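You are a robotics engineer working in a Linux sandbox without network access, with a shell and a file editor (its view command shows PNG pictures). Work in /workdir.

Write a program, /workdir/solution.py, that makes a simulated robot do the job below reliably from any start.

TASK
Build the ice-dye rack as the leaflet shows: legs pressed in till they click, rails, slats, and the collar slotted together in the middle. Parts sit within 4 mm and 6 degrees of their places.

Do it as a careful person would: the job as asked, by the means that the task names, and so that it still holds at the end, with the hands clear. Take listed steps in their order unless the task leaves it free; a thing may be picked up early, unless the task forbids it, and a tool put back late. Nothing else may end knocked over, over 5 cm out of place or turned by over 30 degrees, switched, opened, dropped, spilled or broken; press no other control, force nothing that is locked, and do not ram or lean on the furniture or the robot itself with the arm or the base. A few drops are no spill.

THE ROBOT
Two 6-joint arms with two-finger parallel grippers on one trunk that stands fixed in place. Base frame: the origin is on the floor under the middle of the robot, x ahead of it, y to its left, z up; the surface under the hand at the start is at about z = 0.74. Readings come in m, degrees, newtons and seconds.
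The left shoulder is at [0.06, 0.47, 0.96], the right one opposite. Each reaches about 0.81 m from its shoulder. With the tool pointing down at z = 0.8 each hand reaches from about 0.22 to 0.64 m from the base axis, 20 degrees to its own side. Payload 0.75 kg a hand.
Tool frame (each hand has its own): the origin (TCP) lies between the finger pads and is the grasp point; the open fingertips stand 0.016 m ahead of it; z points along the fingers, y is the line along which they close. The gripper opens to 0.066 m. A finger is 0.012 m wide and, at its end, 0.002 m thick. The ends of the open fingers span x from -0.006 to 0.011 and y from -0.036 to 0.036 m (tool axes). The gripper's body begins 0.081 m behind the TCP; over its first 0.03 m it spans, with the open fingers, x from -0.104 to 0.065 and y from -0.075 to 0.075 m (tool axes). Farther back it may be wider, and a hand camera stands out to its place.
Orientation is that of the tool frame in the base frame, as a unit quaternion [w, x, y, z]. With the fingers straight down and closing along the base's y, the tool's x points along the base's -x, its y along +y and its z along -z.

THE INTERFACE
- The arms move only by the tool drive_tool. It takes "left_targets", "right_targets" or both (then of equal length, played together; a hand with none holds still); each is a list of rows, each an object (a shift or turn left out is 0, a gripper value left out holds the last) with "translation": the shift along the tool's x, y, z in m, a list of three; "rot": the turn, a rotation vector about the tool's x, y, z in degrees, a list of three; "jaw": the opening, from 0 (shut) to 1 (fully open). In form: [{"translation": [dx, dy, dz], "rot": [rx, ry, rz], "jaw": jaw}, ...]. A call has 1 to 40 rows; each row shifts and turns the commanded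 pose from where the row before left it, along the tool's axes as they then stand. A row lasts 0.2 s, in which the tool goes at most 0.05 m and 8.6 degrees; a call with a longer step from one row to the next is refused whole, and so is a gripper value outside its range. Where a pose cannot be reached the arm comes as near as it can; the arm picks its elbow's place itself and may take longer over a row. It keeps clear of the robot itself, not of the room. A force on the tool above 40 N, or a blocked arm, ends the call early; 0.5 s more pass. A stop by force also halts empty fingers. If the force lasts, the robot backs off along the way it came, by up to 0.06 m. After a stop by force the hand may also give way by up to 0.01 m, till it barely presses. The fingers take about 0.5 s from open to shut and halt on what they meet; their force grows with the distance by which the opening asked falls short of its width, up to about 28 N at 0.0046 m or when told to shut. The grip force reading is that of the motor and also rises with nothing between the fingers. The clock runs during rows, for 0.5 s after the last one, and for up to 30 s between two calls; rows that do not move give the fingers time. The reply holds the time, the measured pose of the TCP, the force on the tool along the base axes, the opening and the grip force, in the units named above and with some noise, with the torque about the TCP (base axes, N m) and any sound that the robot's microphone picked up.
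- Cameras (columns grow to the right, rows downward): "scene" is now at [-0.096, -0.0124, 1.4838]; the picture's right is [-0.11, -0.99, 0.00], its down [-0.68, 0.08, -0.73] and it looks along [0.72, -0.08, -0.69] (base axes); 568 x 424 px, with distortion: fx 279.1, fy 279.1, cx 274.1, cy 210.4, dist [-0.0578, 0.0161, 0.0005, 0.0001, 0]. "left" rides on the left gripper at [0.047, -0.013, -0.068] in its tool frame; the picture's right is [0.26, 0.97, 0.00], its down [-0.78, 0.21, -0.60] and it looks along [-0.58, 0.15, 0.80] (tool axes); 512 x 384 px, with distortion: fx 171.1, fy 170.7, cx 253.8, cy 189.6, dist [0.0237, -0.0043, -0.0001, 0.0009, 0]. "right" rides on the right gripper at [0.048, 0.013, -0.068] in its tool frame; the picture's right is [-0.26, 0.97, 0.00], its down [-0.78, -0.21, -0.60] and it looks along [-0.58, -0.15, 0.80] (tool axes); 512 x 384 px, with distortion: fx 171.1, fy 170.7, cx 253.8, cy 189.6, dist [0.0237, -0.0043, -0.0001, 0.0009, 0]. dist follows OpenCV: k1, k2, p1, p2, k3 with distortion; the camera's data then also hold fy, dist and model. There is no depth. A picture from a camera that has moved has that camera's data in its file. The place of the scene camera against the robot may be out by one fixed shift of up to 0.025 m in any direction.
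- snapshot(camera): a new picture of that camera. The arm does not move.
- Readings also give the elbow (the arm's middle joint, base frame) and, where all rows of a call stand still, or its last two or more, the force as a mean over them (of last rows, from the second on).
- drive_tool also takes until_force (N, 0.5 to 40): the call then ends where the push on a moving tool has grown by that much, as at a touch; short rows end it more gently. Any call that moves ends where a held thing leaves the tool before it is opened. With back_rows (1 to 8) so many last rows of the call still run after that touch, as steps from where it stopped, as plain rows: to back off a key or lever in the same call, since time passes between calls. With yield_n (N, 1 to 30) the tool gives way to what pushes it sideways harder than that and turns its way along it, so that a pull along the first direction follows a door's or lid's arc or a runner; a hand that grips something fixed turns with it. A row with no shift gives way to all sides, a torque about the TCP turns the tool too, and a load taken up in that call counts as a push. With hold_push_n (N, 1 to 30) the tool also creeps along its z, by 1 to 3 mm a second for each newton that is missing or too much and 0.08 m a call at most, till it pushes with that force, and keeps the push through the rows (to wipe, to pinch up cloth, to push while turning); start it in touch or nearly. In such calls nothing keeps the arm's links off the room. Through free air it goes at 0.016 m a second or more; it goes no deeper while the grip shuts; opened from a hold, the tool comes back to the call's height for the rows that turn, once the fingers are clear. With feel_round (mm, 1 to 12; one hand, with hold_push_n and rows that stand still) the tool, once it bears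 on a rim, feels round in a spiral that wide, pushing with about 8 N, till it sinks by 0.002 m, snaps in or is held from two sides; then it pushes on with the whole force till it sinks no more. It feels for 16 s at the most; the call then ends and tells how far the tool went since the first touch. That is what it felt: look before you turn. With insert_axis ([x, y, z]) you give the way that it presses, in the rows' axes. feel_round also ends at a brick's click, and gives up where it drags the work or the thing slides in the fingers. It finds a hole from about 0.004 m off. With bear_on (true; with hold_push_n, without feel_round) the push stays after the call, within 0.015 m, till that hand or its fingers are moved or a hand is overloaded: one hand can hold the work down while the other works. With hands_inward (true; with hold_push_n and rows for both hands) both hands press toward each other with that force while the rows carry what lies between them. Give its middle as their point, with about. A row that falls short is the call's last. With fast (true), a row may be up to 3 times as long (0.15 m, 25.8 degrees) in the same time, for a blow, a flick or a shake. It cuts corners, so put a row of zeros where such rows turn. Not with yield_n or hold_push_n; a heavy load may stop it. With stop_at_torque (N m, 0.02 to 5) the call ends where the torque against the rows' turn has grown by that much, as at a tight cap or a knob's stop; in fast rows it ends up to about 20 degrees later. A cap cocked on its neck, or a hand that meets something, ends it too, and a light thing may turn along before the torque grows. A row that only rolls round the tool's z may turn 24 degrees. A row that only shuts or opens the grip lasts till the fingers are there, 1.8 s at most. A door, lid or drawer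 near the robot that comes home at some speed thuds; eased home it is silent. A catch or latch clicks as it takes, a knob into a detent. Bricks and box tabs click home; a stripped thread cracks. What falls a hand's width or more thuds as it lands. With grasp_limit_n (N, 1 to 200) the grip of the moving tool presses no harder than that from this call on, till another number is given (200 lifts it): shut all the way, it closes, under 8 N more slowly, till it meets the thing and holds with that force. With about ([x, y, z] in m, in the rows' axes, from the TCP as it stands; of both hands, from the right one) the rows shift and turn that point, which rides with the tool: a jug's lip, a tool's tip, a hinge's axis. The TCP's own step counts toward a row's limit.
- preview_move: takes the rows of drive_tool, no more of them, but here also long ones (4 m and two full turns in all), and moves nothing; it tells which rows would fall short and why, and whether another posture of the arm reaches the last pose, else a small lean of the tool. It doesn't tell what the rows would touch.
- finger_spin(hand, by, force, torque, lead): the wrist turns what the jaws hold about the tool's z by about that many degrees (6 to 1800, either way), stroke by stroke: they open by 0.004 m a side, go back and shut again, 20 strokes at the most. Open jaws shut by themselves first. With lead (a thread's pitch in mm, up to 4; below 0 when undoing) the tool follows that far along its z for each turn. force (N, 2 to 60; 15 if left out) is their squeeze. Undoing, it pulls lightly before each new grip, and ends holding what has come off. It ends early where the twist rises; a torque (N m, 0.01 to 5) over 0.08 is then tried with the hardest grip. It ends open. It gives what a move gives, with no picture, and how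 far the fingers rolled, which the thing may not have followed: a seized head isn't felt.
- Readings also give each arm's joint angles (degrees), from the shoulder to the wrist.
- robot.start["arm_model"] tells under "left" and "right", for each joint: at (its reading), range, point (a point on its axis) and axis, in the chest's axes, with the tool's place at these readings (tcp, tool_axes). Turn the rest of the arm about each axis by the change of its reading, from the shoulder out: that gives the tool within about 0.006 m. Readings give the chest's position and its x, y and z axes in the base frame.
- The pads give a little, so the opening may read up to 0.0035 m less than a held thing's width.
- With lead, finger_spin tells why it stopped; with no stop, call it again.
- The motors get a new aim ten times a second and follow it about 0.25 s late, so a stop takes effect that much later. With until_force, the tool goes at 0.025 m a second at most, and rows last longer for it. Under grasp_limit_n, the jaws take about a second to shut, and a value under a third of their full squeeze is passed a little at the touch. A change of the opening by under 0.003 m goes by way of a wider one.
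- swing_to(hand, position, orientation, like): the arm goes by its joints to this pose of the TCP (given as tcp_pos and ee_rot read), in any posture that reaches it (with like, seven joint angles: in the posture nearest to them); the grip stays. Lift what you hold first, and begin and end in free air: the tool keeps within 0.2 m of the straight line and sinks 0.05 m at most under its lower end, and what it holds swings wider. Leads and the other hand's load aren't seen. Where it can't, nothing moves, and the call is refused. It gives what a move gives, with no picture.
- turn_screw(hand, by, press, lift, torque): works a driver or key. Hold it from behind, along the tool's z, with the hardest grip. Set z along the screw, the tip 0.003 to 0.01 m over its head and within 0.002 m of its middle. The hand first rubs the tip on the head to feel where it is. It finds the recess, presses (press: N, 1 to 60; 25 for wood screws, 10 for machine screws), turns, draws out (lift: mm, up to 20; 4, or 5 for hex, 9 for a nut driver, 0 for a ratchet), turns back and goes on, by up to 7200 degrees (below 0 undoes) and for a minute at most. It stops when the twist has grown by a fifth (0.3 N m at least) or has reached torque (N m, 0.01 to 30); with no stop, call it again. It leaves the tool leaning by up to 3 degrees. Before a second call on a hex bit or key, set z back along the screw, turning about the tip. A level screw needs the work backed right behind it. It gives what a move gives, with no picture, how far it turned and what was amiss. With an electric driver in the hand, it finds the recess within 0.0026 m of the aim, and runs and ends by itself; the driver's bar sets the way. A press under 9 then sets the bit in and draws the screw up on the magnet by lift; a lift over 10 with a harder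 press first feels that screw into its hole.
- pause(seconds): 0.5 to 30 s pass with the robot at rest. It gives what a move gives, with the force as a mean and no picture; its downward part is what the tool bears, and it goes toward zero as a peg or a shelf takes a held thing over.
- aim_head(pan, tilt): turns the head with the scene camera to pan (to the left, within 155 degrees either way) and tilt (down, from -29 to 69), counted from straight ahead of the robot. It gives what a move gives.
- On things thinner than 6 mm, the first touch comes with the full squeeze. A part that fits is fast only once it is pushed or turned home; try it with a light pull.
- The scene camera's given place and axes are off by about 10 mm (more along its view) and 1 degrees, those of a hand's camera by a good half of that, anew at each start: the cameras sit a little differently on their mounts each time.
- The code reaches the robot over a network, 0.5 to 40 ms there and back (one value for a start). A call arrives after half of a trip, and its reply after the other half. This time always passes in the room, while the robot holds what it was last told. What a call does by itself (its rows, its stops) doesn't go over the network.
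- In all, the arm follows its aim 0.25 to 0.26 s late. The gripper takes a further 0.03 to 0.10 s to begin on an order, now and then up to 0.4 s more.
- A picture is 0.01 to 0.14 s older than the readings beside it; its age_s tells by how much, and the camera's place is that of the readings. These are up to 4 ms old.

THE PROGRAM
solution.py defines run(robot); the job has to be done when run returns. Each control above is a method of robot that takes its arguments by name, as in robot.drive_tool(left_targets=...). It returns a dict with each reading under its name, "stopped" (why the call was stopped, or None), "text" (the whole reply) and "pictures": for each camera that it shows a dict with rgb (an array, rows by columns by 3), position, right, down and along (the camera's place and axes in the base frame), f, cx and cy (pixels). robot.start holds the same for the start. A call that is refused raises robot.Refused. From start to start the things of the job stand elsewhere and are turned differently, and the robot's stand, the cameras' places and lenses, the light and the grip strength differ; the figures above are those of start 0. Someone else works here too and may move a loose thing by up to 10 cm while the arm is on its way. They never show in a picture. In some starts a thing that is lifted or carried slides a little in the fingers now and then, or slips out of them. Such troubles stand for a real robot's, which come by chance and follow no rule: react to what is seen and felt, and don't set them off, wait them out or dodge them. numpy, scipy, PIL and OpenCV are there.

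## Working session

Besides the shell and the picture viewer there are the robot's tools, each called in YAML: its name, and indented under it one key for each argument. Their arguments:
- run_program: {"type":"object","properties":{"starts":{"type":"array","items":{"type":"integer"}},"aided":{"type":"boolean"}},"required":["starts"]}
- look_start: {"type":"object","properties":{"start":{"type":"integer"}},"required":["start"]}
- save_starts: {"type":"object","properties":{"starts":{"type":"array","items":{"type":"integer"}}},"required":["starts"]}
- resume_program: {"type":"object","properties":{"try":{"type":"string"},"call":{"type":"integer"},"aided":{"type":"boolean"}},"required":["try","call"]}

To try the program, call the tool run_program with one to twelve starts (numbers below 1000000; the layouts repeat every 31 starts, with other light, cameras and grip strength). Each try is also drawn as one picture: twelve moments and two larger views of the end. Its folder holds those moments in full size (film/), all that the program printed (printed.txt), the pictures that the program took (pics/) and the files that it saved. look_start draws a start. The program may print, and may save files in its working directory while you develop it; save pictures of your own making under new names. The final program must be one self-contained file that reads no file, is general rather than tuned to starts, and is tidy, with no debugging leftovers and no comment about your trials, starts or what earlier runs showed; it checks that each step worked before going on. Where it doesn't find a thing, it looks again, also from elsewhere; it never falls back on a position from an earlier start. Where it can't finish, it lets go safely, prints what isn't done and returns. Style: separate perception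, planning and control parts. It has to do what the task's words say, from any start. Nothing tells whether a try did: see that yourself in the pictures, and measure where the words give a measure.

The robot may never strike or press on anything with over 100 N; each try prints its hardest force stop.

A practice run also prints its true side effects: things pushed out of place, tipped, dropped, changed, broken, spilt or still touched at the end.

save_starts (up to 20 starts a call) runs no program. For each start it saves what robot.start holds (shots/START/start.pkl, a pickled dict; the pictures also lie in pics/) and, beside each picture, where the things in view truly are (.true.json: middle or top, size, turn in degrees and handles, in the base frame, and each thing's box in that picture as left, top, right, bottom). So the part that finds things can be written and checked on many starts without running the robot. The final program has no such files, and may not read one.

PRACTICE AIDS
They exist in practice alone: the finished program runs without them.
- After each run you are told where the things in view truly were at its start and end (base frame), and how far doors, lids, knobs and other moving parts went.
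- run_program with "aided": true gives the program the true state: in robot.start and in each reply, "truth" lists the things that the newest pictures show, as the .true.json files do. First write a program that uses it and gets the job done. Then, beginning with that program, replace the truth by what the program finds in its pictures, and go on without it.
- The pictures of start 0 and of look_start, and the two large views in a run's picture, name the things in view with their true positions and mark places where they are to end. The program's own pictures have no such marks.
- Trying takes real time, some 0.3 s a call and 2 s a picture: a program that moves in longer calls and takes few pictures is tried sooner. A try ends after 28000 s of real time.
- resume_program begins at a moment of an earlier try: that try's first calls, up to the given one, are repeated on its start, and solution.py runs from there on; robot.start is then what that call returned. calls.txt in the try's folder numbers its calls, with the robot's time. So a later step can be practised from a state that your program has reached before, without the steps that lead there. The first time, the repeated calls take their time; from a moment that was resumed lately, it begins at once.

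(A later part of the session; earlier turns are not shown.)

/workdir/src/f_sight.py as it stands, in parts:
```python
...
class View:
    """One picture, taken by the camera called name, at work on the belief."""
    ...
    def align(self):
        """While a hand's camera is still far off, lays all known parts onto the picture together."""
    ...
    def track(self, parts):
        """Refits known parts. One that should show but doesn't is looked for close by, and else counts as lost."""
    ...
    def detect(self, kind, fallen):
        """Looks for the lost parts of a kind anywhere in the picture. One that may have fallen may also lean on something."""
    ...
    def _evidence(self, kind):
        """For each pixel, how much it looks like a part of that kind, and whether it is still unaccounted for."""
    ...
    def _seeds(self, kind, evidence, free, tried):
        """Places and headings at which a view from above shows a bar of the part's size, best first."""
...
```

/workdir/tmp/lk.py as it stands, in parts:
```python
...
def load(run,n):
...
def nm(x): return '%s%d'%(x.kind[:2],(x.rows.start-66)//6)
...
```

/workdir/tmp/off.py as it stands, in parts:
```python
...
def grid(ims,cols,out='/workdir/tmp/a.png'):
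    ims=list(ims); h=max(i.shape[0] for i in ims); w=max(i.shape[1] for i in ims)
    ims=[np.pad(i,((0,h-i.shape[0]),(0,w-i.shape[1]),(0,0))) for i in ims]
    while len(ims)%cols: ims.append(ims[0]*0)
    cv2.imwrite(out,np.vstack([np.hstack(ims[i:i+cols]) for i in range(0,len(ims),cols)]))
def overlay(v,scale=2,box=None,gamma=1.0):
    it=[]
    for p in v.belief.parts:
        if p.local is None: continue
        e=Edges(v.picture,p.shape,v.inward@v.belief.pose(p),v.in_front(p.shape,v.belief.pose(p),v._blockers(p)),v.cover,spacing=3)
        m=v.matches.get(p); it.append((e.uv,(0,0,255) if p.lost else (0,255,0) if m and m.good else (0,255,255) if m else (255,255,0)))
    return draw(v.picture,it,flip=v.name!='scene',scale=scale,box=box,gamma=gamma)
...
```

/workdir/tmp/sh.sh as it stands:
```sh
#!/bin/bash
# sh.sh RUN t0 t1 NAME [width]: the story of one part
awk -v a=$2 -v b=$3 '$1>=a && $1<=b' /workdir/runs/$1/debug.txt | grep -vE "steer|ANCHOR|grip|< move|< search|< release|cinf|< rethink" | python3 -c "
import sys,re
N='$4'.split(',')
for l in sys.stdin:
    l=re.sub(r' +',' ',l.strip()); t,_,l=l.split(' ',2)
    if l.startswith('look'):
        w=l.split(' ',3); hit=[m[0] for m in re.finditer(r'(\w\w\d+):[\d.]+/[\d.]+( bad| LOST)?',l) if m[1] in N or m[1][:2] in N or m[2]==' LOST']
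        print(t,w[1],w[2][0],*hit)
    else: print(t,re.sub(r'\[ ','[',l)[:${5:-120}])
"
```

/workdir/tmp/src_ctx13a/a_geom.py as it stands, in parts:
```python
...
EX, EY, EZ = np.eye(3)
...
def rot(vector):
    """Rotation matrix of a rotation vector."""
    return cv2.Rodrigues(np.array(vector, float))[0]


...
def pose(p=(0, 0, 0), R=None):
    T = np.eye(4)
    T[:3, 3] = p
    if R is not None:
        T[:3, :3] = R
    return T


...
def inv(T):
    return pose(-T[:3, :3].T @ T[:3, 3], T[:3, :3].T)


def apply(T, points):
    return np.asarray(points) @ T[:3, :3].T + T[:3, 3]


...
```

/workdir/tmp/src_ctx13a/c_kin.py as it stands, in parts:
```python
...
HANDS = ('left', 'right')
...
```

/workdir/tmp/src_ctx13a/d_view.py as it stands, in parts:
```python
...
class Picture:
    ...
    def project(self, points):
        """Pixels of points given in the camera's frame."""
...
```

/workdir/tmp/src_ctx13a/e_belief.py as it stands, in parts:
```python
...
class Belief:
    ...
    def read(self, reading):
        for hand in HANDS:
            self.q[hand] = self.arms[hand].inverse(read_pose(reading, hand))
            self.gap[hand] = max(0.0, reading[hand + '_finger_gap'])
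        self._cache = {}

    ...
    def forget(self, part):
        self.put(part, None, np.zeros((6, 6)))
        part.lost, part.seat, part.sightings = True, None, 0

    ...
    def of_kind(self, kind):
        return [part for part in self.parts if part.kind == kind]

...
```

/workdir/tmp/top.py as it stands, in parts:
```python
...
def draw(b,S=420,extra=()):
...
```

View /workdir/tmp/a.png

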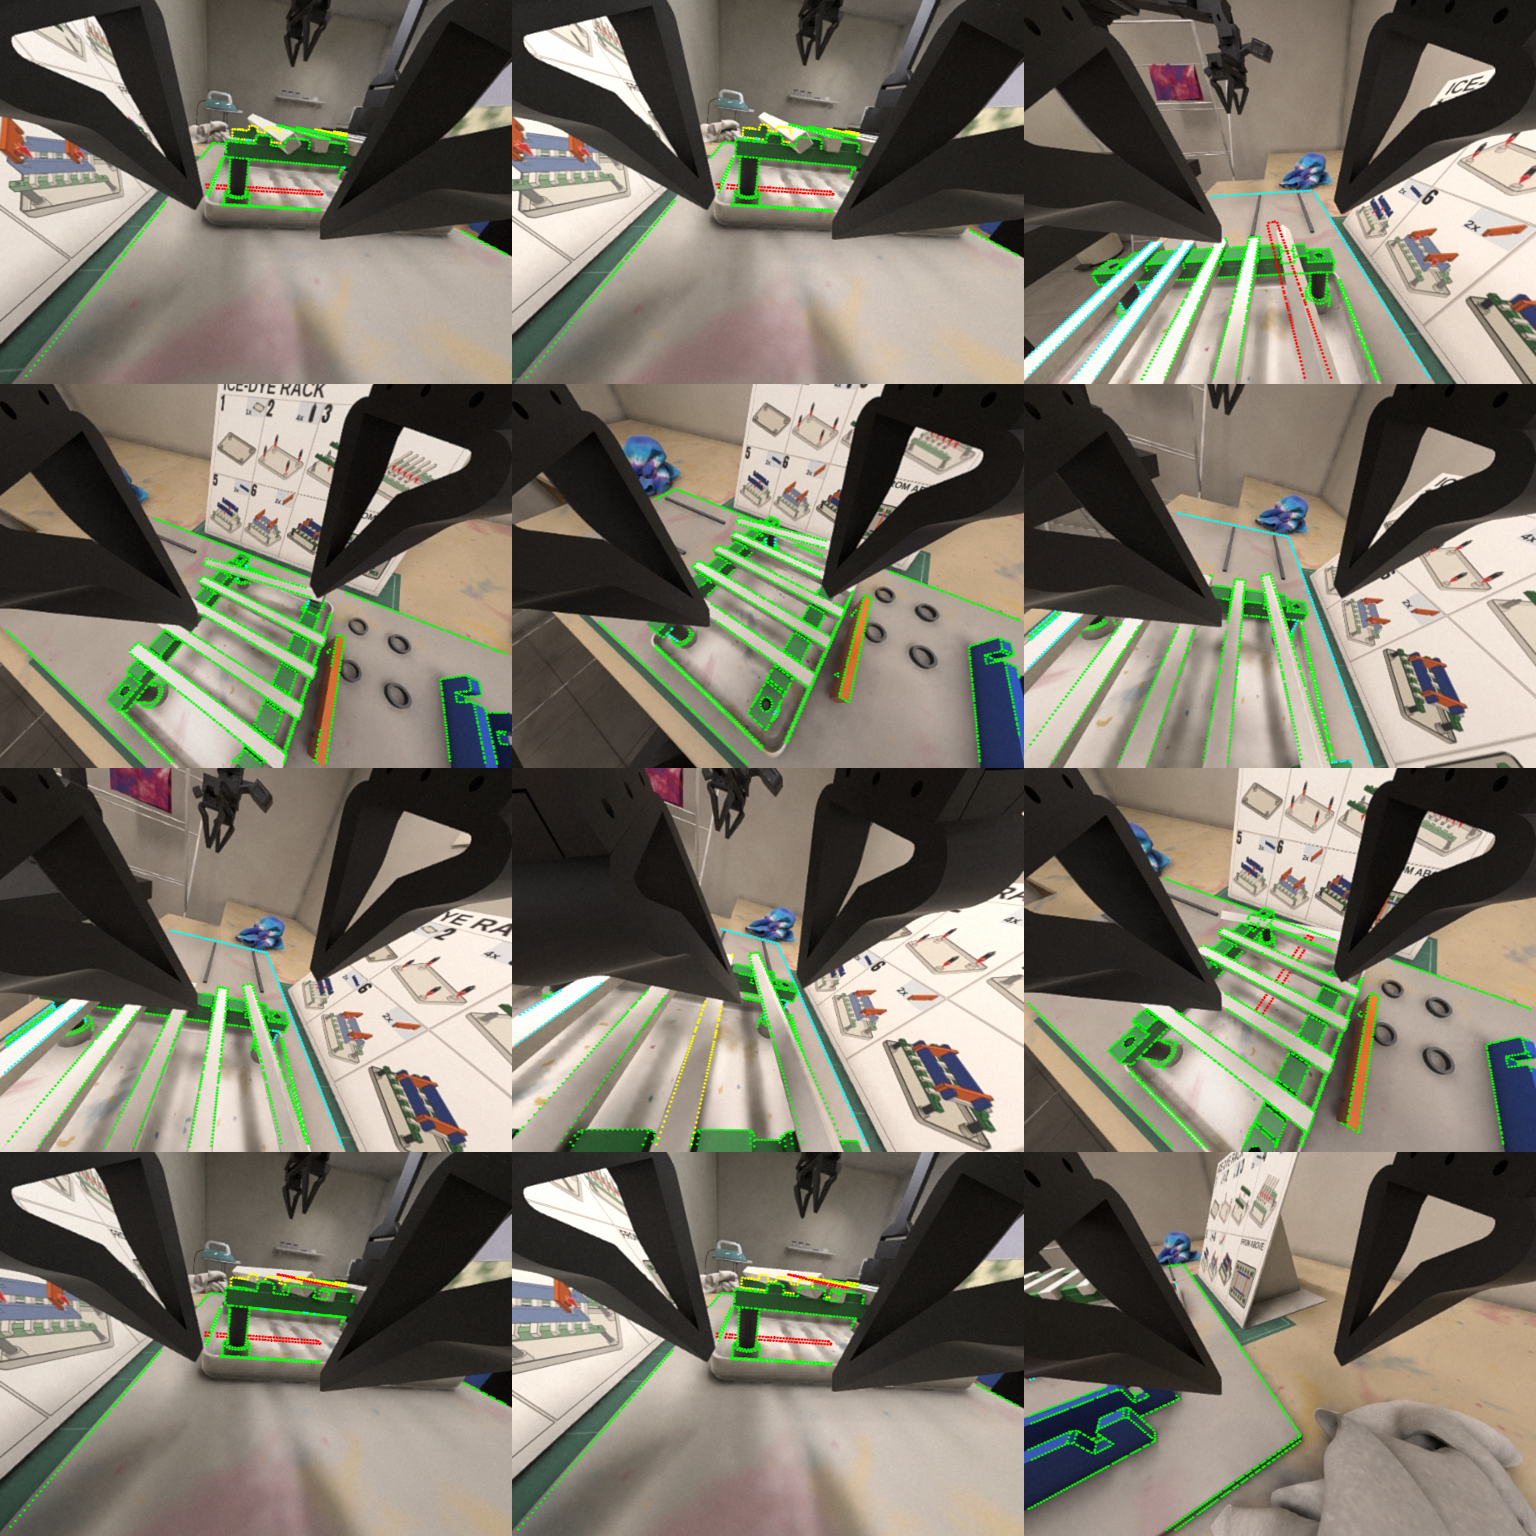

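```bash
cd /workdir && echo 753; tmp/sh.sh 036_start753 372 640 sl13,sl9,sl15,sl16 100 | awk 'NF>3 || /[<>]/' | grep -v "> lower\|< lower\|> release\|> take\|> deliver"| head -64; python3 tmp/tr.py 036_start753 sl 56 260 | cut -c1-170 | head -30
```

```text
753
372.1 TEST DROP sl13 [476.3 -179. 881.5]
375.0 > recover
379.3 > search
388.4 65 s sl13:0.95/1.0
388.4 > review 4
392.5 66 r sl13:0.05/0.5 LOST
395.5 67 r sl13:0.42/1.0 LOST
395.5 > search
401.9 69 s sl13:0.95/1.0
401.9 > move plan c3.2 sl11 l[site [-46.3 0. 14.9] lean -30 open 34 c0.1] HANDOVER -> r[site [29.7 0. 12.9
441.2 < take = True
442.7 > hand_over sl11 plan c2.6 sl11 l[site [-46.1 0. 14.1] lean -30 open 0 c0.0] HANDOVER -> r[site [29.
459.8 < take = True
488.1 DESCENDED True h 1.0 beside 1.4 []
492.5 ACCEPT? sl11 [-0.1 -0.6 -0.2] 0.7 mm 0.2 deg
492.5 > move plan c3.6 sl10 l[site [49.7 0. 12.9] lean 30 open 34 c0.4] HANDOVER -> r[site [-26.3 0. 14.9]
533.4 78 l sl13:0.27/0.3 bad
534.9 79 l sl13:0.13/0.2 bad
539.2 < take = True
540.7 > hand_over sl10 plan c2.7 sl10 l[site [-50.2 0. 11.4] lean 30 open 0 c0.0] HANDOVER -> r[site [-26.
561.6 < take = True
575.8 DESCENDED False h 24.0 beside 2.1 []
581.3 DESCENDED False h 23.1 beside 1.3 []
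582.8 > put_down sl10
587.7 87 r sl13:0.00/0.4 bad
595.8 88 r sl13:0.17/0.4 bad
595.8 > move plan c0.3 sl10 r[site [2. 0. 12.] lean 0 open 34 c0.0] -> r[site [2. 0. 12.] lean 0 open 23 c
631.6 89 r sl13:0.00/0.6 LOST
637.6 < take = True
56 319.0 sl[-370.   30.    0.] y0.0 t0 sl[-325.   30.    0.] y0.0 t0 sl[-280.   30.    0.] y0.0 t0 sl[-235.   30.    0.] y0.0 t0 sl[-190.   30.    0.] y0.0 t0
61 345.2 sl[-134.  -84.  208.] y90.0 t0
62 349.5 sl[-133.  -83.  211.] y90.0 t0
64 384.6 sl[43. -8. 77.] y12.0 t0
72 448.7 sl[-134.  -85.  210.] y90.0 t1
75 475.1 sl[ 74.  -1. 120.] y0.0 t1
76 477.1 sl[73.  1. 98.] y0.0 t1
77 492.5 sl[32. -8. 77.] y6.0 t0 sl[71.  1. 69.] y0.0 t0
80 551.9 sl[-139.  -83.  208.] y90.0 t0
82 557.0 sl[-138.  -83.  206.] y90.0 t0
83 571.5 sl[ 36.  -2. 118.] y0.0 t1
84 573.5 sl[35. -1. 95.] y0.0 t1
85 578.5 sl[28. -8. 76.] y4.0 t34 sl[ 36.  -0. 117.] y0.0 t1
86 579.8 sl[37. -0. 94.] y0.0 t1
87 587.7 sl[  14. -187.   34.] y90.0 t2
88 595.8 sl[  15. -186.   -6.] y90.0 t0
91 643.9 sl[ 38.   2. 122.] y0.0 t1
92 645.1 sl[ 38.   2. 100.] y0.0 t1
93 650.1 sl[26. -8. 76.] y5.0 t39
94 651.4 sl[36.  2. 99.] y0.0 t1
95 661.0 sl[  39. -150.   39.] y90.0 t1
96 669.5 sl[  38. -150.   -6.] y90.0 t0
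101 722.8 sl[28. -7. 76.] y3.0 t43 sl[ 36.   2. 124.] y0.0 t1
105 740.0 sl[  40. -152.   37.] y90.0 t1
106 749.1 sl[  40. -150.   -6.] y90.0 t0
113 809.4 sl[ 37.  -0. 124.] y0.0 t1
114 810.7 sl[ 37.  -0. 100.] y0.0 t0
121 881.1 sl[ 36.   1. 124.] y0.0 t0
122 882.4 sl[ 36.   1. 100.] y0.0 t0
125 898.5 sl[  41. -149.   40.] y90.0 t1
```

```bash
cd /workdir && cat > tmp/sd.py <<'E'
# sd.py RUN NAME N...: evidence and seeds for a forgotten part
exec(open('/workdir/tmp/lk.py').read())
run,nme=sys.argv[1:3]; ims=[]
for n in map(int,sys.argv[3:]):
    b,camera,data,parts,search,truth=load(run,n)
    p=next(x for x in b.parts if nm(x)==nme); b.forget(p)
    v=View(b,camera,data)
    if camera in HANDS: v.align()
    v.track(b.parts); ev,free=v._evidence(p.kind)
    seeds=list(v._seeds(p.kind,ev,free,[]))
    it=[(v.picture.project(apply(v.inward,c+np.linspace(-.09,.09,20)[:,None]*(rot(EZ*y)@EX))),(0,0,255)) for c,y in seeds]
    a=draw(v.picture,it,flip=camera!='scene',scale=1)
    e=np.dstack([ev*255,ev*255*free,ev*255*free]).astype(np.uint8); e=e[::-1,::-1] if camera!='scene' else e
    t0=time.time(); v.detect(p.kind,True); print(n,len(seeds),'lost' if p.lost else (apply(inv(b.pose(b.pan)),b.pose(p)[:3,3])*1000,v.matches[p].score),'%.1fs'%(time.time()-t0))
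    ims+=[a,e]
grid(ims,4)
E
python3 tmp/sd.py 036_start753 sl13 64 66 67 68
```

```text
64 9 lost 1.4s
66 9 (array([-42.85,   7.6 ,  76.93]), 0.9228272357361806) 1.4s
67 9 (array([  84.72, -519.21,    3.98]), 0.9617049679574039) 2.5s
68 9 lost 1.4s
```

View /workdir/tmp/a.png

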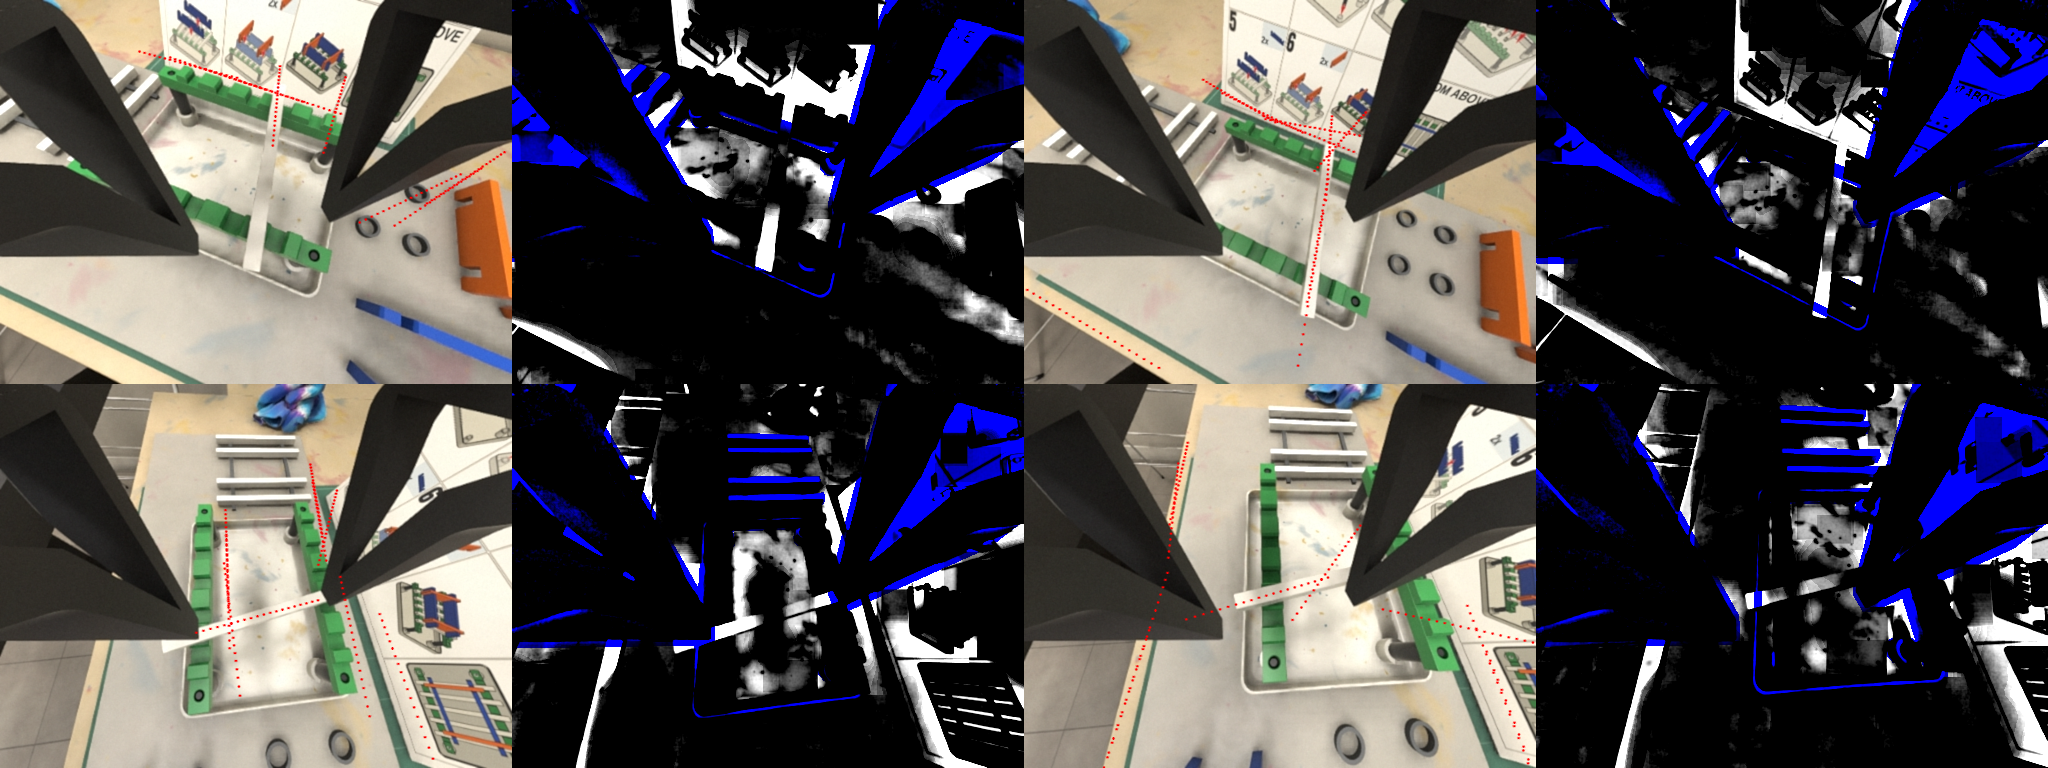

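```bash
cd /workdir && cat > tmp/t1.py <<'E'
exec(open('/workdir/tmp/lk.py').read())
b,camera,data,parts,search,truth=load('036_start753',67)
p=next(x for x in b.parts if nm(x)=='sl13'); b.forget(p)
v=View(b,camera,data); v.align(); v.track(b.parts)
print(b.pose(b.pan)[:3,3],b.pose(b.board)[:3,3],[(nm(q),q.lost) for q in b.of_kind('slat')])
v.detect('slat',True)
for q in b.of_kind('slat'):
    if q.local is not None: print(nm(q),q.lost,b.pose(q)[:3,3],b.pose(q)[:3,0],q in v.matches and (v.matches[q].score,v.matches[q].seen,v.matches[q].size,v.matches[q].pose[:3,3]))
print(b.pose(b.pan)[:3,3])
grid([overlay(v,2)],1)
E
python3 tmp/t1.py
```

```text
[ 0.48 -0.14  0.76] [ 0.46 -0.14  0.75] [('sl10', False), ('sl11', False), ('sl12', False), ('sl13', True), ('sl14', False), ('sl15', True), ('sl16', True)]
sl10 False [0.51 0.05 0.76] [ 1. -0.  0.] (0.9777777777777777, np.float64(1.0), np.float64(132.0), array([0.51, 0.05, 0.76]))
sl11 False [0.51 0.1  0.76] [ 1. -0.  0.] (0.9767441860465116, np.float64(1.0), np.float64(126.0), array([0.51, 0.1 , 0.76]))
sl12 False [0.51 0.23 0.76] [ 1. -0. -0.] False
sl13 False [ 1.   -0.05  0.76] [ 0.98  0.19 -0.01] (0.9617049679574039, np.float64(0.7840909090909091), np.float64(138.0), array([ 0.49, -0.17,  0.77]))
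sl14 False [0.51 0.19 0.76] [ 1. -0.  0.] False
sl15 False [ 1.03 -0.05  0.76] [ 0.98  0.19 -0.01] (0.9619789636797376, np.float64(0.7976878612716763), np.float64(138.0), array([ 0.5 , -0.16,  0.77]))
[ 0.48 -0.14  0.76]
```

```bash
cd /workdir; ls; wc -l src/*.py; cat mk.sh
```

```text
mk.sh
pics
runs
shots
solution.py
src
start0
tmp
   129 src/a_geom.py
   299 src/b_shapes.py
   127 src/c_kin.py
   231 src/d_view.py
   216 src/e_belief.py
   488 src/f_sight.py
   536 src/g_plan.py
   137 src/h_control.py
   323 src/i_skills.py
   309 src/j_job.py
    50 src/xlib.py
    31 src/xlib2.py
    17 src/y_faults.py
   120 src/z_debug.py
  3013 total
#!/bin/bash
# usage: mk.sh [extra files...]  -> solution.py
cat src/[a-w]_*.py "$@" > solution.py && python3 -c "import ast;ast.parse(open('solution.py').read())"
```

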